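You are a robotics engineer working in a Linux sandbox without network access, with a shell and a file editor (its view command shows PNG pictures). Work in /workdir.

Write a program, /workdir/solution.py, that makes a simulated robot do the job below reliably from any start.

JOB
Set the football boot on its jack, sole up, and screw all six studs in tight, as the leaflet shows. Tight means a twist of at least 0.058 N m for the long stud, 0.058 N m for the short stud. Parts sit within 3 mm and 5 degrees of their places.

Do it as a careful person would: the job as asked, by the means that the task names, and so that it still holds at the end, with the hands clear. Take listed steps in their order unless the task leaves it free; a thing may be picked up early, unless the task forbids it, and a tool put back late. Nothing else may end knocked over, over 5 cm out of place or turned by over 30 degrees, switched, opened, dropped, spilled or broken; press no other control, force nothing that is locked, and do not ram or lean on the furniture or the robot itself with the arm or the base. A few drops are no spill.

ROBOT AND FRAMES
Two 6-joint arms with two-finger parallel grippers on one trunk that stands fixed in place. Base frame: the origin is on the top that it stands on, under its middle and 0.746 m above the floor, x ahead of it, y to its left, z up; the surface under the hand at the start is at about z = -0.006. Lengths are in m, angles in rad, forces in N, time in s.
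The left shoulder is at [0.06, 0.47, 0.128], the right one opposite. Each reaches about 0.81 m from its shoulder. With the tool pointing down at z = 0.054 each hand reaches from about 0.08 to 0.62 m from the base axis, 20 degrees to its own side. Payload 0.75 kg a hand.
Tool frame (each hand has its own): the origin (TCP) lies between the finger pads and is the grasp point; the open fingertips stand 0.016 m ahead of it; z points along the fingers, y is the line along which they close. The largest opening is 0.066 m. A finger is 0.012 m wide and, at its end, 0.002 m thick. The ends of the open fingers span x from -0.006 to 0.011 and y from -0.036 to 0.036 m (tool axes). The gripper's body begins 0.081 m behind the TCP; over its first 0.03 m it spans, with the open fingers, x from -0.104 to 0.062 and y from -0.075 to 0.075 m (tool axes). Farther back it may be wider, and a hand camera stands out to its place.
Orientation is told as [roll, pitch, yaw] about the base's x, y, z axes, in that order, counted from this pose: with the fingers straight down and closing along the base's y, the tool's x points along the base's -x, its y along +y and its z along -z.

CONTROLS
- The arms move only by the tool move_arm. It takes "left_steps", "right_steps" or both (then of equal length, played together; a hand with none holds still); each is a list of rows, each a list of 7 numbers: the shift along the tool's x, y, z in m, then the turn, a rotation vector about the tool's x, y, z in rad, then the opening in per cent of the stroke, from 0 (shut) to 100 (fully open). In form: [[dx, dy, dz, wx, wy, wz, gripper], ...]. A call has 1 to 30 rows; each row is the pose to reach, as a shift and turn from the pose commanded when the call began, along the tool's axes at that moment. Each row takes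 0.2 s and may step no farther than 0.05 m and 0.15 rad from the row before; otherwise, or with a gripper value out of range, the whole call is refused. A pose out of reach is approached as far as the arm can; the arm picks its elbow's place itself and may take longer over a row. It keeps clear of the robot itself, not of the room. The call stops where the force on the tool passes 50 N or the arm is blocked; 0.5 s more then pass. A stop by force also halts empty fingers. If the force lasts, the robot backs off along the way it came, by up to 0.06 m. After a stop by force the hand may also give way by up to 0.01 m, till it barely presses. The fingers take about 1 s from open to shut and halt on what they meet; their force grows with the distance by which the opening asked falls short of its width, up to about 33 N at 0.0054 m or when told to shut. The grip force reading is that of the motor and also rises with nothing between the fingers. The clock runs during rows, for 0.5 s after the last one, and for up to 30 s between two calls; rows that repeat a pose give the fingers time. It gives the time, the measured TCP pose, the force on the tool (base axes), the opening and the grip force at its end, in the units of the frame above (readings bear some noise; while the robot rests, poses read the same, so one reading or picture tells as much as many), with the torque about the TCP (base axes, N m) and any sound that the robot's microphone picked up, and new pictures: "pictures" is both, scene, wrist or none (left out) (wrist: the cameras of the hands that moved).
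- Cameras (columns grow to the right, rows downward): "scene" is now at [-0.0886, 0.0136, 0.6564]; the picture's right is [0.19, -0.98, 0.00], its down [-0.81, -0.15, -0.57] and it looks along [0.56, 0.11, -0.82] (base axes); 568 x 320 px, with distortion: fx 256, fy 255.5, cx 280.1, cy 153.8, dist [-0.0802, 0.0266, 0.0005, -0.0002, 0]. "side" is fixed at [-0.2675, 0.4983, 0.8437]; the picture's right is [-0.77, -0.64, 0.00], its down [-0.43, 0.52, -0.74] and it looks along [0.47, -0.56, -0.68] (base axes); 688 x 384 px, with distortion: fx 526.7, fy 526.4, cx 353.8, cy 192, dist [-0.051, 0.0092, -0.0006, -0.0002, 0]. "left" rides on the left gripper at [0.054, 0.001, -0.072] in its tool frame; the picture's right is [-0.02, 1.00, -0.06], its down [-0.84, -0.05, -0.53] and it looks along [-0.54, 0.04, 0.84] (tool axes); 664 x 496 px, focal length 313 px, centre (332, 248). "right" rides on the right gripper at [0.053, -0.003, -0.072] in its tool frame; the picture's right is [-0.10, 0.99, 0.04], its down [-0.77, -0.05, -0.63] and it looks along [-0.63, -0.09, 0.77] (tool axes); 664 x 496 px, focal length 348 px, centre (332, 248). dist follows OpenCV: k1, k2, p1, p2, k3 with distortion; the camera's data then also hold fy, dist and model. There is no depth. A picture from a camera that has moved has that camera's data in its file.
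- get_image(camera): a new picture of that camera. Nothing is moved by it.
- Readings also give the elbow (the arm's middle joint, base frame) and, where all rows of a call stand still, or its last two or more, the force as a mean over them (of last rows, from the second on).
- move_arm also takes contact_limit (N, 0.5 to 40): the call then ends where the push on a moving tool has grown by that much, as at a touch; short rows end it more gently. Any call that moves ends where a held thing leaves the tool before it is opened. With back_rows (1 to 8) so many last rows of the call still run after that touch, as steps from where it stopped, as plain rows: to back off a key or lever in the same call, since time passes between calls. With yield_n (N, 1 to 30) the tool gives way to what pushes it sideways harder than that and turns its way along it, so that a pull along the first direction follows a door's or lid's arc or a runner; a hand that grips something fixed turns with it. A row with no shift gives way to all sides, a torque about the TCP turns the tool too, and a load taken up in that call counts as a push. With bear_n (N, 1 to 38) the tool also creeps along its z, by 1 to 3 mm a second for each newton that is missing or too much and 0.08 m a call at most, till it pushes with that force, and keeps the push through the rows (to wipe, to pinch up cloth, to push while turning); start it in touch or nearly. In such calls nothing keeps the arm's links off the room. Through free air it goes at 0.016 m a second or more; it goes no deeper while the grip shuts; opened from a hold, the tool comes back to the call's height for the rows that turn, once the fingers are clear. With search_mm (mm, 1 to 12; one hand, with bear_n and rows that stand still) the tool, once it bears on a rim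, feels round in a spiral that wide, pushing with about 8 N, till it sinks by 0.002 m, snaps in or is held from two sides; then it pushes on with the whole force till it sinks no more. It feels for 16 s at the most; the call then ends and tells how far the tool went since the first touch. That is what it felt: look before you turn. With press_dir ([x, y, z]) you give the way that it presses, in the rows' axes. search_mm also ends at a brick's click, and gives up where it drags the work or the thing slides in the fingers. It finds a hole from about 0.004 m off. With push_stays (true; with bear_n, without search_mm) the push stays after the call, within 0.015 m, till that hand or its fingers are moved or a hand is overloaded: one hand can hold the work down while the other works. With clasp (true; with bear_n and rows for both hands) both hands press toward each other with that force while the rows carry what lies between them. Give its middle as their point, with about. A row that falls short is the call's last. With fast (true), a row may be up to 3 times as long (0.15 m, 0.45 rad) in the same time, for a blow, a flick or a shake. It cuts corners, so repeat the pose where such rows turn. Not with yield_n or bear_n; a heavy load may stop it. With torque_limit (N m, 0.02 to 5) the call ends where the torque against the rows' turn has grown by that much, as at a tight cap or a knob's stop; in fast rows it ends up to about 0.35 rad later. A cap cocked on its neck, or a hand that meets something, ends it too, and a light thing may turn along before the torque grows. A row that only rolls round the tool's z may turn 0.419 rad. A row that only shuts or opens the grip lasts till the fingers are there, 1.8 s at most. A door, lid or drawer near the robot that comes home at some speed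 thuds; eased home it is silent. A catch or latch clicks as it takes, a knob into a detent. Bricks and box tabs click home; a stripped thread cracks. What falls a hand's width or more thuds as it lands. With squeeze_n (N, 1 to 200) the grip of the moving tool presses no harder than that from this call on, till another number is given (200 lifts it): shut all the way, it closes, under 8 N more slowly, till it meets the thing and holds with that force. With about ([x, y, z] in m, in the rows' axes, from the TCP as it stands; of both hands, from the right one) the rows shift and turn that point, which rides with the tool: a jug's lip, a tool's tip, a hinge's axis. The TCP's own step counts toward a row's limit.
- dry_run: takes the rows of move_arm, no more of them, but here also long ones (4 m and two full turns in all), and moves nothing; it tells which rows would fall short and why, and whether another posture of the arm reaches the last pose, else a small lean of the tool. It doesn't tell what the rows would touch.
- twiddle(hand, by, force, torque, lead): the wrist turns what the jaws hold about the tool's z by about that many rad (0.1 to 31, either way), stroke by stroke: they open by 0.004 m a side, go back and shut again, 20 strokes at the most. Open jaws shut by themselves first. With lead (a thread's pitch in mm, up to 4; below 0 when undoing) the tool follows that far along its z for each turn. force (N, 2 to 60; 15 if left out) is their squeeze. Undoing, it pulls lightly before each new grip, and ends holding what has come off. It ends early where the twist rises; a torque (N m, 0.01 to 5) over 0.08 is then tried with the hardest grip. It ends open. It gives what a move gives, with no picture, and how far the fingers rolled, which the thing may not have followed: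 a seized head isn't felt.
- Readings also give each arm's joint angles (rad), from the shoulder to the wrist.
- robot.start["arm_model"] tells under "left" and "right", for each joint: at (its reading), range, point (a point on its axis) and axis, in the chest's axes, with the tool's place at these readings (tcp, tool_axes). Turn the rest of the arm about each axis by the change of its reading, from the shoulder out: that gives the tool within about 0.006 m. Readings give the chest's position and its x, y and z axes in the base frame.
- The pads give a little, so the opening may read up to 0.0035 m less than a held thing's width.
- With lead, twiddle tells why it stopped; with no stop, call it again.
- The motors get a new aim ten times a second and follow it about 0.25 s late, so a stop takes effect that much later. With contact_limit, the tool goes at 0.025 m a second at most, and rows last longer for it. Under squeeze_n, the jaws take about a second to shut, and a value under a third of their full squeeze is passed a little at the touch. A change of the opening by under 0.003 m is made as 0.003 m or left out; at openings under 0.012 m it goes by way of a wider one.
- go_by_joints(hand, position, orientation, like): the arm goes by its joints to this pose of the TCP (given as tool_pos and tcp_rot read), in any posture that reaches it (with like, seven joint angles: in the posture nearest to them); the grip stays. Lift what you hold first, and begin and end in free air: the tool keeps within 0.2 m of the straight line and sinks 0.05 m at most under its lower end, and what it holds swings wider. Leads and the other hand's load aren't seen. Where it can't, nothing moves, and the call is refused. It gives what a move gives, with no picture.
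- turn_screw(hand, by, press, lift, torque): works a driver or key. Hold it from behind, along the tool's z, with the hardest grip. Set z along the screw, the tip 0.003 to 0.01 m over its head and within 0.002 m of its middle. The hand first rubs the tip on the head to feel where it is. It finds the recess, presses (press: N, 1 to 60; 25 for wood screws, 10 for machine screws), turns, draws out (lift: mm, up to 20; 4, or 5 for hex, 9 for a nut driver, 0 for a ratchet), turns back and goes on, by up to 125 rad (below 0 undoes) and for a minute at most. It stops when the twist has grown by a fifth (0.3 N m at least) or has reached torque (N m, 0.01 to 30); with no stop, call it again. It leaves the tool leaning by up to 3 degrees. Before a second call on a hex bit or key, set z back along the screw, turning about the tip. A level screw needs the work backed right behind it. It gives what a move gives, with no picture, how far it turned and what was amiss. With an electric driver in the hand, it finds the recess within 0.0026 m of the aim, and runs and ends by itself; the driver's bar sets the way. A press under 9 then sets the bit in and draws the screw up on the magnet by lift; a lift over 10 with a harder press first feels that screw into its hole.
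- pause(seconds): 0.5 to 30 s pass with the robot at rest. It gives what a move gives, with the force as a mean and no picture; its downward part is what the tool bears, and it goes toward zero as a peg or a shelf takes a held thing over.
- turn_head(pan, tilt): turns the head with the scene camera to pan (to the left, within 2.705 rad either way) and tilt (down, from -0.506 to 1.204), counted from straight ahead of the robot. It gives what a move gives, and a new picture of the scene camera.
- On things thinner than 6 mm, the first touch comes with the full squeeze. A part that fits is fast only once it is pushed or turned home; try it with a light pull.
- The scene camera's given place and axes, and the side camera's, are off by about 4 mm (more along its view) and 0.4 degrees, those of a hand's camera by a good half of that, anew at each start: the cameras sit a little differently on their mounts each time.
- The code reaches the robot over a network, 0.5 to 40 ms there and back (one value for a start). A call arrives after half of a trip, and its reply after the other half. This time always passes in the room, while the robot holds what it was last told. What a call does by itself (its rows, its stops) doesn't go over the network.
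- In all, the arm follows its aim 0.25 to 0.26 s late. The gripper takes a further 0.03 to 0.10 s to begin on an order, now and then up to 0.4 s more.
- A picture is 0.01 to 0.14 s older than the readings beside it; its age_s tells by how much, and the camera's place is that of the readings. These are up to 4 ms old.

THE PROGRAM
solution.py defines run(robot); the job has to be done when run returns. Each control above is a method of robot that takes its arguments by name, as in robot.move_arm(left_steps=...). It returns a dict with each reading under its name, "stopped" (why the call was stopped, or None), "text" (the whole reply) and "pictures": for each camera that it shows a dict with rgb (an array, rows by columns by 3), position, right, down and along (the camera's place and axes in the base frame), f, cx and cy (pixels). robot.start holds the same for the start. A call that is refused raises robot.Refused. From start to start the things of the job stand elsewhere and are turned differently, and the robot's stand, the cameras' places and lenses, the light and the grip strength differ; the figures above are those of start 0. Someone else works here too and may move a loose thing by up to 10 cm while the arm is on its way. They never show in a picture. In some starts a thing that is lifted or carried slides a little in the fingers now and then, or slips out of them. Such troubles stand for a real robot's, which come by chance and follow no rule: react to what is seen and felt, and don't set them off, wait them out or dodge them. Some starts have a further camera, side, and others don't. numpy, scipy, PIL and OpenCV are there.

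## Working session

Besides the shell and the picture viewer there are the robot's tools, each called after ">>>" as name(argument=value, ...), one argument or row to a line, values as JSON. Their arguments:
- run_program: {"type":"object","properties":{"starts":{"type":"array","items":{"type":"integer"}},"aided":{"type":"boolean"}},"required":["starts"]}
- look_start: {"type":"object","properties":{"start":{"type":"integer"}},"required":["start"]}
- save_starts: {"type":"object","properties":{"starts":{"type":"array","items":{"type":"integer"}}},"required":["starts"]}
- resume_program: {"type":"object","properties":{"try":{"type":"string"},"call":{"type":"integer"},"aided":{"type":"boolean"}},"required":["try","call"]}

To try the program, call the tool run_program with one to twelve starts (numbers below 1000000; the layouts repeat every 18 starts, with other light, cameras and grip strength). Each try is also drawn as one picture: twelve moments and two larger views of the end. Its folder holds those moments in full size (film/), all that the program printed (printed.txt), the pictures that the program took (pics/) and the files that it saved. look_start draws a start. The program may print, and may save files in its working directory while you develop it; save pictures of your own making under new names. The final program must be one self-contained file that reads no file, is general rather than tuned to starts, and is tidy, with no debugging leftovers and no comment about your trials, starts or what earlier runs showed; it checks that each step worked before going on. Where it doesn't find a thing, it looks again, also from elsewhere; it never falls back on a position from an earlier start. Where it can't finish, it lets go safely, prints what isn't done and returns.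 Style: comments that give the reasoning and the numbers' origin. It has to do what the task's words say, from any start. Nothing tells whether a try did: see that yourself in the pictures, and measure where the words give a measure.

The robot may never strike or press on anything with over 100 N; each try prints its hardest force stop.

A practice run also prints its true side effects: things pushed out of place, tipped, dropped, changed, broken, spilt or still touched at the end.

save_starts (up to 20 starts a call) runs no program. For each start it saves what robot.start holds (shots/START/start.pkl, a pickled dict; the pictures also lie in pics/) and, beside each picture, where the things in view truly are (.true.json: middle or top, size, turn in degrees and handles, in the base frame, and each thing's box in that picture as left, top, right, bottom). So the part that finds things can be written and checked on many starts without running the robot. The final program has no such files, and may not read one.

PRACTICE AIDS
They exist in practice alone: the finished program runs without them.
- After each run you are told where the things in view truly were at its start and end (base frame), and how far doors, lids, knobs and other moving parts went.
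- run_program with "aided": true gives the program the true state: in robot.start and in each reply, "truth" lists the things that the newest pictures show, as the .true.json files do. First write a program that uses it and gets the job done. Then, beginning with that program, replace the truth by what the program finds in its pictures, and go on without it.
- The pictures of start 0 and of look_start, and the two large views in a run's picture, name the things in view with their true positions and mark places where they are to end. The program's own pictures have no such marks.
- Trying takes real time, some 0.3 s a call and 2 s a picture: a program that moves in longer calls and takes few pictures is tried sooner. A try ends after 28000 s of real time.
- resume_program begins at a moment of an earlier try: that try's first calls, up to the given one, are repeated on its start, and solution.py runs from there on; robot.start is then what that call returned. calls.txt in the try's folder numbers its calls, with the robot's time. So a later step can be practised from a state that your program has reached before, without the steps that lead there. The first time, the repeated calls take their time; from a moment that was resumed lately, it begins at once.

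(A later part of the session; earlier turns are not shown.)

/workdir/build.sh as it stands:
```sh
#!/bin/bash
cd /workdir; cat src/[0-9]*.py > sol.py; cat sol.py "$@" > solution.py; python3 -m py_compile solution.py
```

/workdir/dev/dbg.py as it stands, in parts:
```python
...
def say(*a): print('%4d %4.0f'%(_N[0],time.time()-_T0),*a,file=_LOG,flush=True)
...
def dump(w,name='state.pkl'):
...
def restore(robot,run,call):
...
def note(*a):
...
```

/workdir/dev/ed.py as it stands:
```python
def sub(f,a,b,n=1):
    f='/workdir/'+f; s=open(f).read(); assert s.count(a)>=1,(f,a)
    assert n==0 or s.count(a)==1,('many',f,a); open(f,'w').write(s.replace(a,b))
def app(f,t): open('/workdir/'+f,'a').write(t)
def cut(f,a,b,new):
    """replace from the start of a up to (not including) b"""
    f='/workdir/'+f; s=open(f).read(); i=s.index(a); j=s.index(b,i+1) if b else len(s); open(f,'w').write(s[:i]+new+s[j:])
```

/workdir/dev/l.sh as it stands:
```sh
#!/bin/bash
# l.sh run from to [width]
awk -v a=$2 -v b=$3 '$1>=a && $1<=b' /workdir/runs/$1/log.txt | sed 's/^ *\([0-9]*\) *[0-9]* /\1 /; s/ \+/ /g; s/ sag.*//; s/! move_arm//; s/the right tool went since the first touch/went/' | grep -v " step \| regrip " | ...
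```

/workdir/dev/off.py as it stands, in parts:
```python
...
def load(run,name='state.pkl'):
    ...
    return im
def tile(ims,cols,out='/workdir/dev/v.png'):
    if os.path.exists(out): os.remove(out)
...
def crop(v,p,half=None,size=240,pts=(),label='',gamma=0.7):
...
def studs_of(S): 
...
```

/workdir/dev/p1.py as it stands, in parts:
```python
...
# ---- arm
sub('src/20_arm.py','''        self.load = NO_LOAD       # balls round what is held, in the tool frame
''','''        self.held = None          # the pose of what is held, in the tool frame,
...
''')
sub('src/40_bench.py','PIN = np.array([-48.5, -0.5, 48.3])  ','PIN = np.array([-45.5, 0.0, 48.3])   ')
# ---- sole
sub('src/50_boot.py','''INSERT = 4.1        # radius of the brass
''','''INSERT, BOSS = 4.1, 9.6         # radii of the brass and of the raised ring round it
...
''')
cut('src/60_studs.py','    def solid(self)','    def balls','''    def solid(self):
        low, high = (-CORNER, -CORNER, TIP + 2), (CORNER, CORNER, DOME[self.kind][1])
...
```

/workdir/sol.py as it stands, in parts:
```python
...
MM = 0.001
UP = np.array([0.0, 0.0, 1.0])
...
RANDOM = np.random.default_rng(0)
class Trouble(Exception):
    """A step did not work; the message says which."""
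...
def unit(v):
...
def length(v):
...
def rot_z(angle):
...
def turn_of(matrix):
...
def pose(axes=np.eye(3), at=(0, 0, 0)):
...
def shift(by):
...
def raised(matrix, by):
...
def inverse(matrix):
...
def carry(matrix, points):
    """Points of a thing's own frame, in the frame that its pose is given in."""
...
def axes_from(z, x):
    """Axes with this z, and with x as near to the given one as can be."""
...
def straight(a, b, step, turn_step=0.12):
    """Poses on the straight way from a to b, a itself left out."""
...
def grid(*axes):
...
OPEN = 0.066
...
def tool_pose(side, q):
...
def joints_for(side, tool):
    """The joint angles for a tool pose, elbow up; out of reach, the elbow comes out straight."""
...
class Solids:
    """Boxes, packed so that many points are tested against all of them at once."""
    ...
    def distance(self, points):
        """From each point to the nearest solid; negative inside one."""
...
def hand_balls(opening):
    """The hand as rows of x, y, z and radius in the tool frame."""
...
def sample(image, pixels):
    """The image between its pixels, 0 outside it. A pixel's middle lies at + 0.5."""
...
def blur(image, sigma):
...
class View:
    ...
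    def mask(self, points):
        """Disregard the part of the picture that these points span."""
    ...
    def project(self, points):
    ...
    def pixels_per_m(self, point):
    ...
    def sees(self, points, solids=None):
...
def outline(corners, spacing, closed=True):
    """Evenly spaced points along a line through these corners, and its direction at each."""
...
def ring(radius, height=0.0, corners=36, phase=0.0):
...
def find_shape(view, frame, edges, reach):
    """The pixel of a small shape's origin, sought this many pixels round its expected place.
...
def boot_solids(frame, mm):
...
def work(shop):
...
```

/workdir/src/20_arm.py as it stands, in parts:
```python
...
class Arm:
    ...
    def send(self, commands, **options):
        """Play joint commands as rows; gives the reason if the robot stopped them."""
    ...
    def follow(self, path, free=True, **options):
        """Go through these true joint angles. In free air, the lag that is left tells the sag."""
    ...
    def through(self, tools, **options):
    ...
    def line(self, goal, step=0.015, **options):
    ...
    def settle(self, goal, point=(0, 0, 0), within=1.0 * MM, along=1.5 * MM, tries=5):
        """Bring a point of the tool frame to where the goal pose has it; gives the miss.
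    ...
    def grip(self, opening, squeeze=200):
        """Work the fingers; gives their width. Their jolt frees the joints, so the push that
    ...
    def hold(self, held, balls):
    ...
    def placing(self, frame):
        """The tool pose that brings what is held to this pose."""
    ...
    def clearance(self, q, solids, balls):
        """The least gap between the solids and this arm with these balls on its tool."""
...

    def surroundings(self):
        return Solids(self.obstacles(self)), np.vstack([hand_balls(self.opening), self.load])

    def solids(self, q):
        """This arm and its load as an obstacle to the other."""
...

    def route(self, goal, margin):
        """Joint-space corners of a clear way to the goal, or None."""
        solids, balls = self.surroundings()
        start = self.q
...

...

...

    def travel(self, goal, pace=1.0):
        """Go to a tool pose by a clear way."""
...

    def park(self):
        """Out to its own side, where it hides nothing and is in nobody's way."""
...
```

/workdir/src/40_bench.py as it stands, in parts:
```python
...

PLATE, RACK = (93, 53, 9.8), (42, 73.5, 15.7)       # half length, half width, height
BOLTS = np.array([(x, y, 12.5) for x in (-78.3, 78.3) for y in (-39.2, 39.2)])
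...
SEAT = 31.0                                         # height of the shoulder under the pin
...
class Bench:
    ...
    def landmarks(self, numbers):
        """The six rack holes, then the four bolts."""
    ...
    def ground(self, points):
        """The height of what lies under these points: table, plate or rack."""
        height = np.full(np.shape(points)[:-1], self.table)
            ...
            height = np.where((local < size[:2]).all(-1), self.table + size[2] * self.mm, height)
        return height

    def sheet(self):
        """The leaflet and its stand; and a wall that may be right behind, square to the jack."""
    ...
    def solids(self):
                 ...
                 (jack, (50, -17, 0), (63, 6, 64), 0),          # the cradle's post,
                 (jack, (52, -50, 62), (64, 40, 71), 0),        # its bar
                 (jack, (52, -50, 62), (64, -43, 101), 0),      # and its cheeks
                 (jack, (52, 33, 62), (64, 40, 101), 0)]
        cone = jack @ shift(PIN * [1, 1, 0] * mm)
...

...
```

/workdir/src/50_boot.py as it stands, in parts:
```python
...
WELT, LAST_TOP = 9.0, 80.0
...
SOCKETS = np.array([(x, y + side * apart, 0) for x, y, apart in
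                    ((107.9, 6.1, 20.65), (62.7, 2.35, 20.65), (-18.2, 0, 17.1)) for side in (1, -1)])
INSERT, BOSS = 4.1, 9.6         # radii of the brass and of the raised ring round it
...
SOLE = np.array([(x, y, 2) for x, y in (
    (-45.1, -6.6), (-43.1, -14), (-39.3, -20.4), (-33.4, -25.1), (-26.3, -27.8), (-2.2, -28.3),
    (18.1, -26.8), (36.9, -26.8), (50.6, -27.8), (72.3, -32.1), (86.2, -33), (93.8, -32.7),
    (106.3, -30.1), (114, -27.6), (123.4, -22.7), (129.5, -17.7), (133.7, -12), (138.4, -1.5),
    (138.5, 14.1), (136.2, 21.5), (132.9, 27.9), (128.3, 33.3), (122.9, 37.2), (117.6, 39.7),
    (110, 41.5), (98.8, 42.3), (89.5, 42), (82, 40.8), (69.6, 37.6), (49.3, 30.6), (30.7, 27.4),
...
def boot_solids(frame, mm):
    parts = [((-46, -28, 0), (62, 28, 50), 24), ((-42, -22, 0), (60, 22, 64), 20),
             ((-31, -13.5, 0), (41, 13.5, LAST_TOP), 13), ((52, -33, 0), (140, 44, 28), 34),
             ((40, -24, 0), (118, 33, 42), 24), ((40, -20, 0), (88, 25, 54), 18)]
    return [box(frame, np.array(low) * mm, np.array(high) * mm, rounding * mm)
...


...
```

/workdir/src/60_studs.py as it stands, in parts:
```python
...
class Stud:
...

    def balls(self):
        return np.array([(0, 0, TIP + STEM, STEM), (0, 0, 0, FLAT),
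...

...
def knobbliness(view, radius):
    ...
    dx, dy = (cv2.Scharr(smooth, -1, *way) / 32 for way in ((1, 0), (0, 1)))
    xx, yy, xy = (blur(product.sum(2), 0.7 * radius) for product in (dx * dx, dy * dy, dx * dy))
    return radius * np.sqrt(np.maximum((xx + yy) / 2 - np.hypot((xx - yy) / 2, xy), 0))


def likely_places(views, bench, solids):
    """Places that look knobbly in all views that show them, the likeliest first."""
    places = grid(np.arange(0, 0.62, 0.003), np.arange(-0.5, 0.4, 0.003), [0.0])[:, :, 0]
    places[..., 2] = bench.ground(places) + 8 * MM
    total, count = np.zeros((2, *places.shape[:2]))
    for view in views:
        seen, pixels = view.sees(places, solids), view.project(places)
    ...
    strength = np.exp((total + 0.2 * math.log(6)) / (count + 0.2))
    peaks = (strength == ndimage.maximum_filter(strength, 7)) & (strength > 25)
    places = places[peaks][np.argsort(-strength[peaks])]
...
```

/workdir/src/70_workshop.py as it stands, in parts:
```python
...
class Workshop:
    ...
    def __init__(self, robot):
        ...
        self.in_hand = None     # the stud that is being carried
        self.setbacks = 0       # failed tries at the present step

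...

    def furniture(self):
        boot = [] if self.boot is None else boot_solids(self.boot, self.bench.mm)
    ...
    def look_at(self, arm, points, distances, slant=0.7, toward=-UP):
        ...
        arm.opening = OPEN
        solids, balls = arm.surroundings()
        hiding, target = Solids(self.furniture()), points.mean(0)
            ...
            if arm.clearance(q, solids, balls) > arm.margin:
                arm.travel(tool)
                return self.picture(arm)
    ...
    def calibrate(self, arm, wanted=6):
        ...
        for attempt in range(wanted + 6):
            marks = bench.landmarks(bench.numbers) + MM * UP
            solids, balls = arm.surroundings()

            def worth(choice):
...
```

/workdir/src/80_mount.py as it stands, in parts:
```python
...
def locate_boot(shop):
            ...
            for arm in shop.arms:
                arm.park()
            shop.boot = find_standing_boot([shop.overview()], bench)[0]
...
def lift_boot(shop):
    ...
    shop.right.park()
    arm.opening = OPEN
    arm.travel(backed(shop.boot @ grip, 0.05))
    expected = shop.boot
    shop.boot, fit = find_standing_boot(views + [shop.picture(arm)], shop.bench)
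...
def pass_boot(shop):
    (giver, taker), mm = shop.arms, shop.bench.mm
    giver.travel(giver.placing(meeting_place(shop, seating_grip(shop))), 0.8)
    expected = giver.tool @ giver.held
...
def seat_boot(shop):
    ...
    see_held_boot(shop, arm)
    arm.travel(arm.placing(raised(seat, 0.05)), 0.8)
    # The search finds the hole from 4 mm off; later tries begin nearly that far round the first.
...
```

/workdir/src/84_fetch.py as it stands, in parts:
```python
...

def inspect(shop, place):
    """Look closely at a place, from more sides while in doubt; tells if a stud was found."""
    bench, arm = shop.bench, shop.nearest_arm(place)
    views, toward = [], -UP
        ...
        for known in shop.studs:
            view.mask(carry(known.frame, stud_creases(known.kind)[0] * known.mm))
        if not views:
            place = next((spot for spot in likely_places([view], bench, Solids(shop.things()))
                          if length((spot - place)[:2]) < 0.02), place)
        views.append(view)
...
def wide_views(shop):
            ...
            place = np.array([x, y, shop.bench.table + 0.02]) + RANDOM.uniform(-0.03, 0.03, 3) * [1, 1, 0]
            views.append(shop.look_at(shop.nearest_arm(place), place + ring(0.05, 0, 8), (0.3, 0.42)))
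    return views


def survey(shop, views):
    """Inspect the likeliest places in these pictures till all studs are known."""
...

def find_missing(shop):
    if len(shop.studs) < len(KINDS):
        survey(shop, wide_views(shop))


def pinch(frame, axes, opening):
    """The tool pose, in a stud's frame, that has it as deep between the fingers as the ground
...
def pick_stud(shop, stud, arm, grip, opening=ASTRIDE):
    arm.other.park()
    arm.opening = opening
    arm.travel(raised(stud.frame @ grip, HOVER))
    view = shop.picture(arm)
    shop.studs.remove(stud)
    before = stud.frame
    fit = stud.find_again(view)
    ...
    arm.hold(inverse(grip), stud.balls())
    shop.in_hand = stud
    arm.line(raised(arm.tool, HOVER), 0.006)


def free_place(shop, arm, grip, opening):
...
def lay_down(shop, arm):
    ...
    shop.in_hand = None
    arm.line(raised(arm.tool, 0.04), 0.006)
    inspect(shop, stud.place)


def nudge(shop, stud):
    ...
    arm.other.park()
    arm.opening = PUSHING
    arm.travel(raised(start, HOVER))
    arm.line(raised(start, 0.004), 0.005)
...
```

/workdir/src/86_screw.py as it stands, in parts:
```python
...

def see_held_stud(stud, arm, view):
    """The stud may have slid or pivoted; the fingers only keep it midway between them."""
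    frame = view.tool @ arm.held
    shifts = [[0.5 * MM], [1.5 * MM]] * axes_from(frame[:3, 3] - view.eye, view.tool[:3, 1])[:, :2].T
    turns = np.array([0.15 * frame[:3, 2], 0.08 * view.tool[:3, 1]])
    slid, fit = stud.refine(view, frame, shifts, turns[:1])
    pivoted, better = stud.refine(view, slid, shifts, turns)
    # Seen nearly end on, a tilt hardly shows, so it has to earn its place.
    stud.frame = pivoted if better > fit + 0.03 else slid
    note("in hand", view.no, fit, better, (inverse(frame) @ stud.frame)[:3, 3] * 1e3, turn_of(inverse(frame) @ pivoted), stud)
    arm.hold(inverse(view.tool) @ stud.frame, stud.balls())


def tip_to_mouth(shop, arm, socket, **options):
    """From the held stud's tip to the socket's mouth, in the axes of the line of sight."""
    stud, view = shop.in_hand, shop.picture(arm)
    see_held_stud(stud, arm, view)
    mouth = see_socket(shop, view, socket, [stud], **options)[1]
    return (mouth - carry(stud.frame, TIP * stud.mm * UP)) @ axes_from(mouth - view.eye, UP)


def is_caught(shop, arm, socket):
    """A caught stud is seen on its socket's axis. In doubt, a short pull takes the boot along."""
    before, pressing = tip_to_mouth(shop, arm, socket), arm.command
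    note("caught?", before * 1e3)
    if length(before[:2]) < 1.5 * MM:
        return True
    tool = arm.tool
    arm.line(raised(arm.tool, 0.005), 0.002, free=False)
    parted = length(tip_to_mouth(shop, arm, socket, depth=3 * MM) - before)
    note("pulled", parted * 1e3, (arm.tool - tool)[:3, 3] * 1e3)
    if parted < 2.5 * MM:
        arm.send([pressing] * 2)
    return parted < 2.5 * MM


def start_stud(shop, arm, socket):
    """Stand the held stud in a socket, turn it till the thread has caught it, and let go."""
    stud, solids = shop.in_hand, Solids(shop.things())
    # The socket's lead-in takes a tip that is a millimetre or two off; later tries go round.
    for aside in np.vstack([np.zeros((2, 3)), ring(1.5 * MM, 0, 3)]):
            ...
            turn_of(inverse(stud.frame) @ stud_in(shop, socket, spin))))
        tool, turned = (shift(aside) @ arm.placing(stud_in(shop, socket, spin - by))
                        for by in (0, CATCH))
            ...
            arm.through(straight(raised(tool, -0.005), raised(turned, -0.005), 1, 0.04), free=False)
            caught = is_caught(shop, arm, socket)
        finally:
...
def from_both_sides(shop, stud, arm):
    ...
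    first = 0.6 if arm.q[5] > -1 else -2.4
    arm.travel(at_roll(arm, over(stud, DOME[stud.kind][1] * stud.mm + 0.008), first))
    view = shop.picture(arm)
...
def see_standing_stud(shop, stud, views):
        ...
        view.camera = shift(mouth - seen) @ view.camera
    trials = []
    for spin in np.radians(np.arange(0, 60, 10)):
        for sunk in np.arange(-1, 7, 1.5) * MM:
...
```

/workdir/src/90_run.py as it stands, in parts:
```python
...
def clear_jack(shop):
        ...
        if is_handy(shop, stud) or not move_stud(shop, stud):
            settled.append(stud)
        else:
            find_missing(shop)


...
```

```bash
cd /workdir && cat > /tmp/e.py <<'E'
import sys; sys.path.insert(0,'/workdir/dev')
from ed import *
f='src/40_bench.py'
sub(f,'PLATE, RACK = (93, 53, 9.8), (42, 73.5, 15.7)       #','PLATE, RACK = (93.2, 53.8, 9.8), (47.3, 71.7, 15.7)     #')
sub(f,'''(jack, (52, -50, 62), (64, 40, 71), 0)''','''(jack, (50, -50, 62), (63, 40, 71), 0)''')
sub(f,'''(jack, (52, -50, 62), (64, -43, 101), 0)''','''(jack, (50, -50, 62), (63, -43, 101), 0)''')
sub(f,'''(jack, (52, 33, 62), (64, 40, 101), 0)''','''(jack, (50, 33, 62), (63, 40, 101), 0)''')
sub(f,'''these points: table, plate or rack."""''','''these points: table, plate, rack or mounted sole."""''')
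sub(f,'''        return height

    def sheet''','''        sole = self.table + (SEAT + LAST_TOP - SOLE[0, 2]) * self.mm
        return np.where(points[..., 2] > sole, sole, height)

    def sheet''')
f='src/50_boot.py'
sub(f,'''    parts = [((-46, -28, 0), (62, 28, 50), 24), ((-42, -22, 0), (60, 22, 64), 20),
             ((-31, -13.5, 0), (41, 13.5, LAST_TOP), 13), ((52, -33, 0), (140, 44, 28), 34),
             ((40, -24, 0), (118, 33, 42), 24), ((40, -20, 0), (88, 25, 54), 18)]''','''    parts = [((-46, -28, 2), (62, 28, 50), 24), ((-42, -22, 2), (60, 22, 64), 20),
             ((-31, -13.5, 2), (41, 13.5, LAST_TOP), 13), ((52, -33, 2), (140, 44, 28), 34),
             ((40, -24, 2), (118, 33, 42), 24), ((40, -20, 2), (88, 25, 54), 18)]''')
f='src/60_studs.py'
sub(f,'''def likely_places(views, bench, solids):
    """Places that look knobbly in all views that show them, the likeliest first."""
    places = grid(np.arange(0, 0.62, 0.003), np.arange(-0.5, 0.4, 0.003), [0.0])[:, :, 0]
    places[..., 2] = bench.ground(places) + 8 * MM
    total, count = np.zeros((2, *places.shape[:2]))
''','''def likely_places(views, bench, solids):
    """Places that look knobbly in all views that show them, the likeliest first."""
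    places = grid(np.arange(0, 0.62, 0.003), np.arange(-0.5, 0.4, 0.003), [0.0, 1.0])
    places[..., 2] = bench.ground(places) + 8 * MM
    total, count = np.zeros((2, *places.shape[:3]))
''')
sub(f,'''ndimage.maximum_filter(strength, 7))''','''ndimage.maximum_filter(strength, (7, 7, 1)))''')
sub(f,'''    marks = bench.landmarks(bench.numbers)
    return [place for place in places if np.linalg.norm((marks - place)[:, :2], axis=1).min() > 7 * MM]
''','''    marks = np.vstack([bench.landmarks(bench.numbers), carry(seat_pose(bench), SOCKETS * bench.mm)])
    return [place for place in places[solids.distance(places - 9 * MM * UP) < 0]
            if np.linalg.norm(marks + 7 * MM * UP - place, axis=1).min() > 7 * MM]
''')
f='src/20_arm.py'
cut(f,'    def surroundings(self):','    def solids(self, q):','''    def surroundings(self, opening):
        return Solids(self.obstacles(self)), np.vstack([hand_balls(opening), self.load])

''')
sub(f,'solids, balls = self.surroundings()','solids, balls = self.surroundings(self.opening)')
cut(f,'    def travel(','    def park(','''    def rows_between(self, a, b):
        """Joint angles on the way from a to b, spaced as rows may be, and closer near things."""
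        fine = np.linspace(a, b, 101)
        steps = np.diff([tool_pose(self.side, q) for q in fine], axis=0)
        # Rows needed for each fine step, with room under the limits of 0.05 m and 0.15 rad.
        rows = np.maximum(np.linalg.norm(steps[:, :3, 3], axis=1) / 0.034,
                          np.linalg.norm(steps[:, :3, :3], axis=(1, 2)) / 2 ** 0.5 / 0.115)
        rows = np.maximum(rows, np.abs(b - a).max() / 100 / 0.25)
        # The arm cuts corners, and a stop takes a row's time, so both shrink with the row.
        solids, balls = self.surroundings(self.opening)
        gaps = np.array([self.clearance(q, solids, balls) for q in fine[2::4]])
        rows = np.r_[0, np.cumsum(rows / np.clip(gaps / 0.04, 0.25, 1).repeat(4))]
        marks = np.linspace(0, rows[-1], math.ceil(rows[-1] + 1e-6) + 1)
        marks[0] = 0.3 * marks[1]       # a short first row takes up the friction
        return [a + (b - a) * part for part in np.interp(marks, rows, np.linspace(0, 1, 101))]

    def travel(self, goal, opening=None):
        """Go to a tool pose by a clear way; the fingers narrow before it or widen after it."""
        if opening and opening < self.opening:
            self.grip(opening)
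        q = joints_for(self.side, goal)
        reached = length(tool_pose(self.side, q) - goal) < MM
        corners = reached and (self.route(q, self.margin) or self.route(q, self.margin / 2))
        if not corners:
            raise Trouble(f"the {self.side} arm finds no clear way")
        stopped = self.follow([q for leg in zip(corners, corners[1:]) for q in self.rows_between(*leg)])
        if stopped:
            raise Trouble(f"the {self.side} arm was {stopped}")
        if opening and opening > self.opening:
            self.grip(opening)

''')
f='src/70_workshop.py'
sub(f,'''        arm.opening = OPEN
        solids, balls = arm.surroundings()
''','''        solids, balls = arm.surroundings(OPEN)
''')
sub(f,'arm.surroundings()','arm.surroundings(OPEN)')
sub(f,'arm.travel(tool)','arm.travel(tool, OPEN)',0)
sub(f,'''        self.setbacks = 0 ''','''        self.leads = []         # where a stud was last seen before it got away
        self.blanks = []        # where one was looked for in vain
        self.setbacks = 0 ''')
sub(f,'''    def furniture(self):''','''    def lose(self, stud):
        """This stud is no longer known to be where it was."""
        self.studs.remove(stud)
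        self.leads.append(stud.place.copy())

    def furniture(self):''')
f='src/80_mount.py'
sub(f,'''    arm.opening = OPEN
    arm.travel(backed(shop.boot @ grip, 0.05))''','''    arm.travel(backed(shop.boot @ grip, 0.05), OPEN)''')
sub(f,'''    arm.opening = OPEN
    arm.travel(backed(boot @ take, 0.06))''','''    arm.travel(backed(boot @ take, 0.06), OPEN)''')
sub(f,'seating_grip(shop))), 0.8)','seating_grip(shop))))')
sub(f,'raised(seat, 0.05)), 0.8)','raised(seat, 0.05)))')
f='src/84_fetch.py'
sub(f,'''        arm.opening = OPEN
        arm.park()''','''        arm.park()''')
sub(f,'''    arm.opening = opening
    arm.travel(raised(stud.frame @ grip, HOVER))
    view = shop.picture(arm)
    shop.studs.remove(stud)
''','''    arm.travel(raised(stud.frame @ grip, HOVER), opening)
    view = shop.picture(arm)
    shop.lose(stud)
''')
sub(f,'''    shop.in_hand = stud
    arm.line(raised(arm.tool, HOVER), 0.006)
''','''    shop.in_hand = stud
    arm.line(raised(arm.tool, HOVER), 0.006)
    shop.leads.pop()
''')
sub(f,'''    arm.opening = PUSHING
    arm.travel(raised(start, HOVER))''','''    arm.travel(raised(start, HOVER), PUSHING)''')
sub(f,'''    shop.studs.remove(stud)
    arm.line(end, 0.003)''','''    shop.lose(stud)
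    shop.leads.append(place)
    arm.line(end, 0.003)''')
sub(f,'''    inspect(shop, place)
    return True
''','''    find_missing(shop)
    return True
''')
sub(f,'''    arm.line(raised(arm.tool, 0.04), 0.006)
    inspect(shop, stud.place)
''','''    shop.leads.append(stud.place)
    arm.line(raised(arm.tool, 0.04), 0.006)
    find_missing(shop)
''')
sub(f,'''                          if length((spot - place)[:2]) < 0.02), place)''','''                          if length(spot - place) < 0.02), place)''')
cut(f,'def survey(','def pinch(','''def search(shop, places):
    """Inspect these places in turn till all studs are known, or a few were in vain."""
    limit = len(shop.blanks) + 3 + shop.setbacks
    for place in places:
        if len(shop.studs) == len(KINDS) or len(shop.blanks) == limit:
            break
        if all(length(place - stud.place) > 0.012 for stud in shop.studs):
            try:
                found = inspect(shop, place)
            except Trouble:         # no hand gets there for now
                found = False
            shop.blanks += [] if found else [place]


def survey(shop, views):
    """Search the likeliest places in these pictures, first those that were not tried before."""
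    search(shop, sorted(likely_places(views, shop.bench, Solids(shop.furniture())),
                        key=lambda place: sum(length(place - blank) < 0.01 for blank in shop.blanks)))


def find_missing(shop):
    search(shop, shop.leads[::-1])
    shop.leads = []
    if len(shop.studs) < len(KINDS):
        survey(shop, wide_views(shop))


''')
sub(f,'''            views.append(shop.look_at(shop.nearest_arm(place), place + ring(0.05, 0, 8), (0.3, 0.42)))
''','''            # Looking aslant toward the jack also shows what lies under the boot.
            toward = RANDOM.uniform(0, 0.7) * unit(shop.bench.jack[:3, 3] - place) - UP
            views.append(shop.look_at(shop.nearest_arm(place), place + ring(0.05, 0, 8), (0.3, 0.42),
                                      0.9, toward))
''')
f='src/86_screw.py'
sub(f,'''    arm.opening = OPEN
    first =''','''    first =''')
sub(f,'+ 0.008), first))','+ 0.008), first), OPEN)')
cut(f,'def see_held_stud(','def start_stud(','''def see_held_stud(stud, arm, view):
    """The stud may have slid or pivoted; the fingers only keep it midway between them."""
    frame = view.tool @ arm.held
    sight = axes_from(frame[:3, 3] - view.eye, view.tool[:3, 1])
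    shifts = [[0.4 * MM], [1.3 * MM], [1.5 * MM]] * sight.T
    turns = np.array([0.15 * frame[:3, 2], 0.08 * view.tool[:3, 1]])

    def best_from(start, shifts, turns):
        return max((stud.refine(view, start @ pose(rot_z(spin)), shifts, turns)
                    for spin in (-0.3, 0, 0, 0.3)), key=lambda result: result[1])

    # A slide away from the camera shows only in its size, and a tilt hardly at all, as it is
    # seen nearly end on. So each has to earn its place.
    stud.frame, fit = best_from(frame, shifts[:2], turns[:1])
    slid, better = best_from(shift(4.5 * MM * sight[:, 2]) @ frame, shifts, turns[:1])
    note("in hand", view.no, fit, better, (slid - frame)[:3, 3] @ sight * 1e3, stud)
    if better > fit + 0.03 and (slid - frame)[:3, 3] @ sight[:, 2] > 2 * MM:
        stud.frame, fit = slid, better
    pivoted, better = stud.refine(view, stud.frame, shifts[:2], turns)
    if better > fit + 0.03:
        stud.frame = pivoted
    note("  so", fit, better, (stud.frame - frame)[:3, 3] @ sight * 1e3, turn_of(inverse(frame) @ stud.frame))
    arm.hold(inverse(view.tool) @ stud.frame, stud.balls())


def tip_to_mouth(shop, arm, socket, **options):
    """From the held stud's tip to the socket's mouth; and the direction that they are seen in."""
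    stud, view = shop.in_hand, shop.picture(arm)
    see_held_stud(stud, arm, view)
    mouth = see_socket(shop, view, socket, [stud], **options)[1]
    return mouth - carry(stud.frame, TIP * stud.mm * UP), unit(mouth - view.eye)


def is_caught(shop, arm, socket):
    """A caught stud is seen on its socket's axis. In doubt, a short pull takes the boot along."""
    pressing, tool = arm.command, arm.tool
    before, sight = tip_to_mouth(shop, arm, socket)
    note("caught?", before @ axes_from(sight, UP) * 1e3, before * 1e3)
    if length(np.cross(before, sight)) < 1.5 * MM:
        return True
    for pull in (0.005, 0.008, 0.011):      # friction may swallow the first millimetres
        if arm.tool[2, 3] < tool[2, 3] + 0.0035:
            arm.line(raised(tool, pull), 0.002, free=False)
    parted = length(tip_to_mouth(shop, arm, socket, depth=3 * MM)[0] - before)
    note("pulled", parted * 1e3, (arm.tool - tool)[:3, 3] * 1e3)
    if parted < 2.5 * MM:
        arm.send([pressing] * 2)
    elif before[2] < -2 * MM:
        # The tip was bearing on the boss, so it lies farther along the line of sight than thought.
        farther = shift(sight @ tool[:3, :3] * before[2] / sight[2])
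        arm.hold(farther @ arm.held, shop.in_hand.balls())
    return parted < 2.5 * MM


''')
cut(f,'''        tool, turned = (shift(aside)''','''            caught = is_caught(''','''        tool = shift(aside) @ arm.placing(stud_in(shop, socket, spin))
        tip = carry(arm.held, TIP * stud.mm * UP)
        arm.line(raised(tool, 0.016), 0.008)
        arm.line(raised(tool, 0.007), 0.003)
        miss = arm.settle(raised(tool, 0.004), tip, 0.6 * MM, MM)
        # Straight down from the pose that was reached, so that no joint has to turn back. The
        # mouth's height is known to 2 mm; the soft arm turns the rest into a few newtons.
        down = raised(arm.tool, miss[2] - 0.009)
        turned = pose(rot_z(-CATCH), mouth) @ shift(-mouth) @ down
        caught = True       # in doubt, let go: a caught stud would lift the boot off its jack
        try:
            arm.line(down, 0.0015, free=False)
            note("down", miss * 1e3, (carry(arm.tool, tip) - mouth) * 1e3, arm)
            arm.through(straight(down, turned, 1, 0.04), free=False)
''')
sub(f,'''    trials = []
    for spin in''','''    insert = shop.boot @ shift(SOCKETS[stud.socket] * stud.mm)
    # An empty insert's rim fits by 0.8; with a stud over it, by 0.3 at the most.
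    if find_shape(views[0], insert, outline(ring(INSERT * stud.mm), 0.6 * MM), 2)[1] > 0.55:
        shop.studs.remove(stud)
        raise Trouble(f"the {stud.kind} stud has fallen out of its socket")
    trials = []
    for spin in''')
sub(f,'''        shop.studs.remove(stud)
        raise Trouble(f"the {stud.kind} stud does not stand''','''        shop.lose(stud)
        raise Trouble(f"the {stud.kind} stud does not stand''')
f='src/90_run.py'
sub(f,'''            settled.append(stud)
        else:
            find_missing(shop)
''','''            settled.append(stud)
''')
E
python3 /tmp/e.py; ./build.sh dev/dbg.py
```

```text
(no output)
```

```bash
cd /workdir && cat > /tmp/e.py <<'E'
import sys; sys.path.insert(0,'/workdir/dev')
from ed import *
f='src/60_studs.py'
cut(f,'def likely_places(',None,'''def likely_places(views, bench, solids):
    """Places that look knobbly in all views that show them, the likeliest first."""
    places = grid(np.arange(0, 0.62, 0.003), np.arange(-0.5, 0.4, 0.003), [0.0, 1.0])
    places[..., 2] = bench.ground(places) + 8 * MM
    # The upper of the two layers is the sole of a mounted boot, where a dropped stud may stay.
    seat, under = seat_pose(bench), places - 9 * MM * UP
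    real = np.maximum(Solids(boot_solids(seat, bench.mm)).distance(under), solids.distance(under)) < 0
    real = real.reshape(places.shape[:3]) | [True, False]
    total, count = np.zeros((2, *real.shape))
    for view in views:
        seen, pixels = real.copy(), view.project(places)
        seen[real] = view.sees(places[real], solids)
        radius = 8 * MM * view.focal[0] / np.maximum((places - view.eye) @ view.camera[:3, 2], 0.01)
        levels = np.clip(np.round(1.5 * np.log2(radius)), 2, 7)
        for level in np.unique(levels[seen]):
            part = seen & (levels == level)
            total[part] += np.log(3 + sample(knobbliness(view, 2 ** (level / 1.5)), pixels[part]))
        count += seen
    # Studs reach 55 to 100, bare table about 6; a place seen only once is given less credit.
    strength = np.exp((total + 0.2 * math.log(6)) / (count + 0.2))
    peaks = (strength == ndimage.maximum_filter(strength, (7, 7, 1))) & (strength > 25)
    marks = np.vstack([bench.landmarks(bench.numbers), carry(seat, SOCKETS * bench.mm)]) + 7 * MM * UP
    return [place for place in places[peaks][np.argsort(-strength[peaks])]
            if np.linalg.norm(marks - place, axis=1).min() > 7 * MM]


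''')
E
python3 /tmp/e.py; cat > dev/e20.py <<'E'
def run(robot):
    w=restore(robot,'027_start14',849); w.leads=[]; w.blanks=[]
    try: work(w)
    except Exception: say(traceback.format_exc()); print(traceback.format_exc()[-300:])
    dump(w)
E
./build.sh dev/dbg.py dev/e20.py
```

```text
(no output)
```

>>> resume_program(
  try="027_start14",
  call=849,
  aided=true,
)

```text
start 14: the program ran to its end; ended at 2444 s after 383 calls; force stops 0; side effects: none; picture: runs/028_start14/film.png
truly, at the start (base frame, m): football boot middle [0.236, 0.244, 0.035], turned 175.0 degrees; long stud middle [0.315, -0.022, 0.003], turned 5.0 degrees; long stud middle [0.193, -0.117, 0.003], turned 5.0 degrees; short stud middle [0.254, -0.109, 0.003], turned -33.0 degrees; short stud middle [0.373, -0.169, 0.003], turned -127.0 degrees; short stud middle [0.172, -0.019, 0.003], turned -60.0 degrees; short stud middle [0.281, 0.115, 0.003], turned -128.0 degrees; leaflet middle [0.524, -0.055, 0.128], turned -95.0 degrees
truly, at the end (base frame, m): football boot middle [0.239, -0.001, 0.066], turned -97.0 degrees; long stud middle [0.241, -0.013, 0.112], turned -156.0 degrees; long stud middle [0.268, 0.061, 0.113], turned 150.0 degrees; short stud middle [0.259, -0.019, 0.11], turned -119.0 degrees; short stud middle [0.251, -0.063, 0.11], turned -106.0 degrees; short stud middle [0.219, -0.014, 0.11], turned -31.0 degrees; short stud middle [0.21, -0.058, 0.11], turned -121.0 degrees; leaflet middle [0.524, -0.055, 0.128], turned -95.0 degrees
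.py", line 2548, in run
    try: work(w)
         ~~~~^^^
  File "solution.py", line 2445, in work
    keep_trying(shop, fit_stud, kind)
    ~~~~~~~~~~~^^^^^^^^^^^^^^^^^^^^^^
  File "solution.py", line 2435, in keep_trying
    raise Trouble(reason)
<run_path>.Trouble: no long stud lies within reach
```

```bash
cd /workdir && dev/l.sh 028_start14 849 1300 75 | grep -v socket | awk '{print}' | head -24; cd dev; python3 t34.py .6 028_start14:0,5,6 >/dev/null; cat > t38.py <<'E'
from off import *
w,V,S=load('028_start14'); w.studs=studs_of(S['studs'])
for k,v in enumerate(V):
    if not v.arm:
        L=likely_places(V[k:k+9],w.bench,Solids(w.furniture()))
        print(k,len(L),[(i,(p*1e3).round().astype(int).tolist()) for i,p in enumerate(L) if p[2]>.08])
E
python3 t38.py
```

```text
849 restored left [ 0.01 0.07 0.78 -0.7 -0.08 1.1 ]
849 restored right [-0.02 -0.65 0.53 0.03 -0.88 -1.02]
849 checkpoint 849 next stud
849 checkpoint 849 started
876 inspect 11 long 0.623 [ 412.09 -254.17 0.19] est y-10 t89 | truth ('lea
878 inspect 12 long 0.530 [ 410.16 -255.11 0.19] est y-100 t89 | truth ('le
880 inspect 13 long 0.496 [ 421.82 -255.87 0.19] est y170 t89 | truth ('lea
883 inspect 14 long 0.419 [248.78 -28.67 14.65] est y-63 t180 | truth ('foo
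885 inspect 15 long 0.700 [258.27 32.95 11.71] est y-11 t48 | truth ('footb
887 inspect 16 long 0.382 [241.59 33.06 9.93] est y170 t89 | truth ('footb'
889 inspect 17 short 0.650 [ 284.85 -235.02 17.57] est y88 t47 | truth ('sh
891 inspect 18 short 0.498 [ 284.78 -236.05 15.79] est y-95 t89 | truth ('s
893 inspect 19 short 0.528 [ 284.78 -236.05 15.79] est y-95 t89 | truth ('s
893 TROUBLE no long stud lies within reach
914 inspect 29 short 0.550 [ 293.65 -160.05 17.57] est y176 t48 | truth ('s
916 inspect 30 short 0.519 [ 294.69 -159.95 15.79] est y84 t89 | truth ('sh
919 inspect 31 short 0.558 [ 294.69 -159.95 15.79] est y84 t89 | truth ('sh
921 inspect 32 short 0.446 [ 160.38 -222.8 1.71] est y-10 t142 | truth ('sh
925 inspect 33 long 0.476 [456.61 155.82 1.97] est y5 t48 | truth ('long ',
927 inspect 34 long 0.511 [459. 155.2 0.19] est y176 t89 | truth ('long ', 
929 inspect 35 long 0.463 [450.61 148.08 0.19] est y84 t89 | truth ('long '
933 inspect 36 long 0.522 [230.07 -55.64 9.93] est y-13 t89 | truth ('footb
935 inspect 37 long 0.403 [229.9 -56.36 9.93] est y-13 t89 | truth ('footb'
937 inspect 38 long 0.566 [222.3 0.67 9.93] est y50 t89 | truth ('footb', [
2 23 [(0, [267, -29, 109]), (1, [261, -62, 109]), (20, [243, 28, 109]), (22, [273, 28, 109])]
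20 25 [(0, [252, -17, 109]), (1, [267, -29, 109]), (2, [273, 67, 109])]
40 23 [(0, [249, -77, 109]), (1, [216, -23, 109]), (2, [252, -20, 109]), (3, [210, -53, 109]), (4, [213, -74, 109]), (6, [270, 67, 109])]
62 22 [(0, [249, -74, 109]), (1, [261, -56, 109]), (3, [276, 52, 109]), (12, [252, 19, 109])]
83 25 [(0, [258, -74, 109]), (1, [258, -14, 109]), (5, [270, 67, 109]), (22, [246, 25, 109])]
105 21 [(0, [255, -23, 109]), (3, [273, 67, 109]), (5, [270, 52, 109]), (11, [222, 37, 109])]
131 25 [(0, [255, -74, 109]), (1, [264, -8, 109]), (4, [270, 67, 109]), (5, [270, 52, 109])]
```

```bash
cd /workdir && cat > /tmp/e.py <<'E'
import sys; sys.path.insert(0,'/workdir/dev')
from ed import *
f='src/60_studs.py'
sub(f,'''    xx, yy, xy = (blur(product.sum(2), 0.7 * radius) for product in (dx * dx, dy * dy, dx * dy))''','''    xx, yy, xy = (blur(product.sum(2) * view.free, 0.7 * radius)
                  for product in (dx * dx, dy * dy, dx * dy))''')
sub(f,'''    def balls(self):''','''    def hide_in(self, view, wider):
        """Leave it out of a picture in which another stud is sought; `wider` is in mm."""
        corners = stud_creases(self.kind)[0]
        view.mask(carry(self.frame, (corners + wider * unit(corners)) * self.mm))

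    def balls(self):''')
f='src/84_fetch.py'
sub(f,'''            view.mask(carry(known.frame, stud_creases(known.kind)[0] * known.mm))''','''            known.hide_in(view, 1)''')
sub(f,'''    search(shop, sorted(likely_places(''','''    for view, known in itertools.product(views, shop.studs):
        known.hide_in(view, 3)
    search(shop, sorted(likely_places(''')
E
python3 /tmp/e.py; ./build.sh dev/dbg.py dev/e20.py; cd dev; cat > t38.py <<'E'
from off import *
w,V,S=load('028_start14'); w.studs=studs_of(S['studs']); ims=[]
p=np.mean([s.place for s in w.studs if s.socket in(2,3)],0)
for k,v in enumerate(V):
    if not v.arm:
        for u in V[k:k+9]:
            for s in w.studs: s.hide_in(u,3)
        L=likely_places(V[k:k+9],w.bench,Solids(w.furniture()))
        print(k,len(L),[(i,((q-p)*1e3).round().astype(int).tolist()) for i,q in enumerate(L) if q[2]>.08])
vs=sorted([v for v in V if v.arm and v.sees(p[None]+[0,0,.004]).all()],key=lambda v:length(v.eye-p))[:4]
tile([crop(v,p,half=.04*v.pixels_per_m(p)) for v in vs],4)
E
python3 t38.py
```

```text
2 31 [(2, [2, 2, 1]), (7, [14, 71, 1]), (9, [26, -52, 1]), (13, [5, -73, 1]), (16, [38, 83, 1]), (19, [-19, -67, 1]), (20, [-34, -52, 1]), (25, [-16, -49, 1]), (26, [-4, -52, 1]), (29, [5, 47, 1]), (30, [26, 98, 1])]
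20 22 [(0, [11, 11, 1]), (9, [-43, -46, 1]), (10, [29, 98, 1]), (17, [-43, -34, 1])]
40 27 [(0, [11, 11, 1]), (5, [20, -58, 1]), (10, [17, 71, 1]), (13, [-1, -73, 1]), (18, [-43, -37, 1]), (19, [38, 83, 1]), (21, [29, 95, 1]), (23, [-40, -58, 1]), (26, [23, -31, 1])]
62 22 [(1, [2, 11, 1]), (2, [8, -7, 1]), (4, [20, -58, 1]), (11, [5, -73, 1]), (12, [29, 98, 1]), (13, [-40, -49, 1]), (21, [23, -37, 1])]
83 27 [(2, [20, -58, 1]), (4, [2, 11, 1]), (10, [-43, -37, 1]), (13, [11, -70, 1]), (16, [-37, -61, 1]), (20, [29, 98, 1]), (25, [5, 44, 1])]
105 23 [(1, [-1, 8, 1]), (3, [20, -58, 1]), (7, [-40, -40, 1]), (13, [-37, -58, 1]), (15, [-25, -67, 1]), (19, [-40, -10, 1]), (21, [2, -52, 1])]
131 25 [(5, [2, 5, 1]), (6, [20, -58, 1]), (9, [-43, -40, 1]), (10, [-4, -73, 1]), (16, [38, 86, 1]), (19, [32, 98, 1]), (22, [23, -37, 1])]
```

View /workdir/dev/v.png

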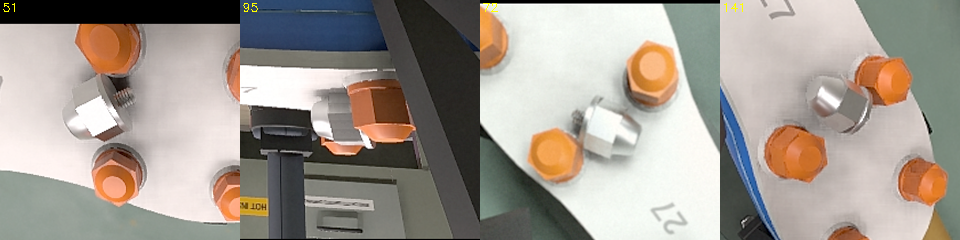

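>>> resume_program(
  try="027_start14",
  call=849,
  aided=true,
)

```text
start 14: the program ran to its end; ended at 2529 s after 411 calls; force stops 0; side effects: none; picture: runs/029_start14/film.png
truly, at the start (base frame, m): football boot middle [0.236, 0.244, 0.035], turned 175.0 degrees; long stud middle [0.315, -0.022, 0.003], turned 5.0 degrees; long stud middle [0.193, -0.117, 0.003], turned 5.0 degrees; short stud middle [0.254, -0.109, 0.003], turned -33.0 degrees; short stud middle [0.373, -0.169, 0.003], turned -127.0 degrees; short stud middle [0.172, -0.019, 0.003], turned -60.0 degrees; short stud middle [0.281, 0.115, 0.003], turned -128.0 degrees; leaflet middle [0.524, -0.055, 0.128], turned -95.0 degrees
truly, at the end (base frame, m): football boot middle [0.239, -0.001, 0.066], turned -97.0 degrees; long stud middle [0.241, -0.013, 0.112], turned -156.0 degrees; long stud middle [0.268, 0.061, 0.113], turned 150.0 degrees; short stud middle [0.259, -0.019, 0.11], turned -119.0 degrees; short stud middle [0.251, -0.063, 0.11], turned -106.0 degrees; short stud middle [0.219, -0.014, 0.11], turned -31.0 degrees; short stud middle [0.21, -0.058, 0.11], turned -121.0 degrees; leaflet middle [0.524, -0.055, 0.128], turned -95.0 degrees
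.py", line 2556, in run
    try: work(w)
         ~~~~^^^
  File "solution.py", line 2453, in work
    keep_trying(shop, fit_stud, kind)
    ~~~~~~~~~~~^^^^^^^^^^^^^^^^^^^^^^
  File "solution.py", line 2443, in keep_trying
    raise Trouble(reason)
<run_path>.Trouble: no long stud lies within reach
```

```bash
cd /workdir && dev/l.sh 029_start14 850 1300 130 | grep -v socket | head -24
```

```text
876 inspect 11 long 0.596 [ 411.8 -253.91 0.19] est y-10 t89 | truth ('leafl', [0.524, -0.055, 0.128], -95.0, 0) 0.057
878 inspect 12 long 0.515 [ 411.78 -253.92 0.19] est y-10 t89 | truth ('leafl', [0.524, -0.055, 0.128], -95.0, 0) 0.025
880 inspect 13 long 0.472 [ 411.78 -253.92 0.19] est y-10 t89 | truth ('leafl', [0.524, -0.055, 0.128], -95.0, 0) 0.017
882 inspect 14 short 0.490 [ 290.11 -237.65 15.79] est y174 t89 | truth ('short', [0.251, -0.063, 0.11], -106.0, 0) 0.008
884 inspect 15 short 0.463 [ 286.77 -237.53 15.79] est y-5 t89 | truth ('short', [0.251, -0.063, 0.11], -106.0, 0) 0.008
886 inspect 16 short 0.496 [ 290.11 -237.58 15.79] est y174 t89 | truth ('short', [0.251, -0.063, 0.11], -106.0, 0) 0.016
888 inspect 17 long 0.436 [256.55 -30.85 9.93] est y-178 t89 | truth ('footb', [0.239, -0.001, 0.066], -97.0, 0) 0.044
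891 inspect 18 long 0.657 [254.5 8.44 11.69] est y73 t118 | truth ('footb', [0.239, -0.001, 0.066], -97.0, 0) 0.084
895 inspect 19 long 0.541 [246.51 10.18 9.93] est y-102 t89 | truth ('footb', [0.239, -0.001, 0.066], -97.0, 0) 0.030
898 inspect 20 long 0.475 [256.84 10.86 9.93] est y-11 t89 | truth ('footb', [0.239, -0.001, 0.066], -97.0, 0) 0.005
898 TROUBLE no long stud lies within reach
920 inspect 30 long 0.621 [244.85 -14.89 108.48] est y113 t89 | truth ('long ', [0.241, -0.013, 0.112], -156.0, 90) 0.097
922 inspect 31 long 0.484 [244.86 -14.89 108.48] est y113 t89 | truth ('long ', [0.241, -0.013, 0.112], -156.0, 90) 0.039
924 inspect 32 long 0.513 [244.86 -14.91 108.48] est y-64 t89 | truth ('long ', [0.241, -0.013, 0.112], -156.0, 90) 0.057
926 inspect 33 short 0.623 [ 294.35 -160.01 1.97] est y-58 t48 | truth ('short', [0.251, -0.063, 0.11], -106.0, 0) 0.079
929 inspect 34 short 0.523 [ 296.27 -162.18 15.79] est y0 t89 | truth ('short', [0.251, -0.063, 0.11], -106.0, 0) 0.003
931 inspect 35 short 0.529 [ 298.24 -162.3 15.79] est y-3 t89 | truth ('short', [0.251, -0.063, 0.11], -106.0, 0) 0.047
935 inspect 36 long 0.551 [456.46 155.36 1.97] est y1 t48 | truth ('long ', [0.268, 0.061, 0.113], 150.0, 0) 0.030
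937 inspect 37 long 0.590 [456.46 155.35 1.97] est y1 t48 | truth ('long ', [0.268, 0.061, 0.113], 150.0, 0) 0.027
939 inspect 38 long 0.504 [456.45 155.34 1.97] est y1 t48 | truth ('long ', [0.268, 0.061, 0.113], 150.0, 0) 0.018
941 inspect 39 long 0.555 [215.38 -48.51 9.93] est y108 t89 | truth ('footb', [0.239, -0.001, 0.066], -97.0, 0) 0.160
944 inspect 40 long 0.465 [204.79 -52.28 9.93] est y109 t89 | truth ('footb', [0.239, -0.001, 0.066], -97.0, 0) 0.037
946 inspect 41 long 0.432 [194.64 -66.4 9.93] est y97 t89 | truth ('footb', [0.239, -0.001, 0.066], -97.0, 0) 0.047
949 inspect 42 short 0.618 [ 159.45 -222.48 17.57] est y173 t48 | truth ('short', [0.21, -0.058, 0.11], -121.0, 0) 0.004
```

```bash
cd /workdir; ./build.sh dev/dbg.py
```

```text
(no output)
```

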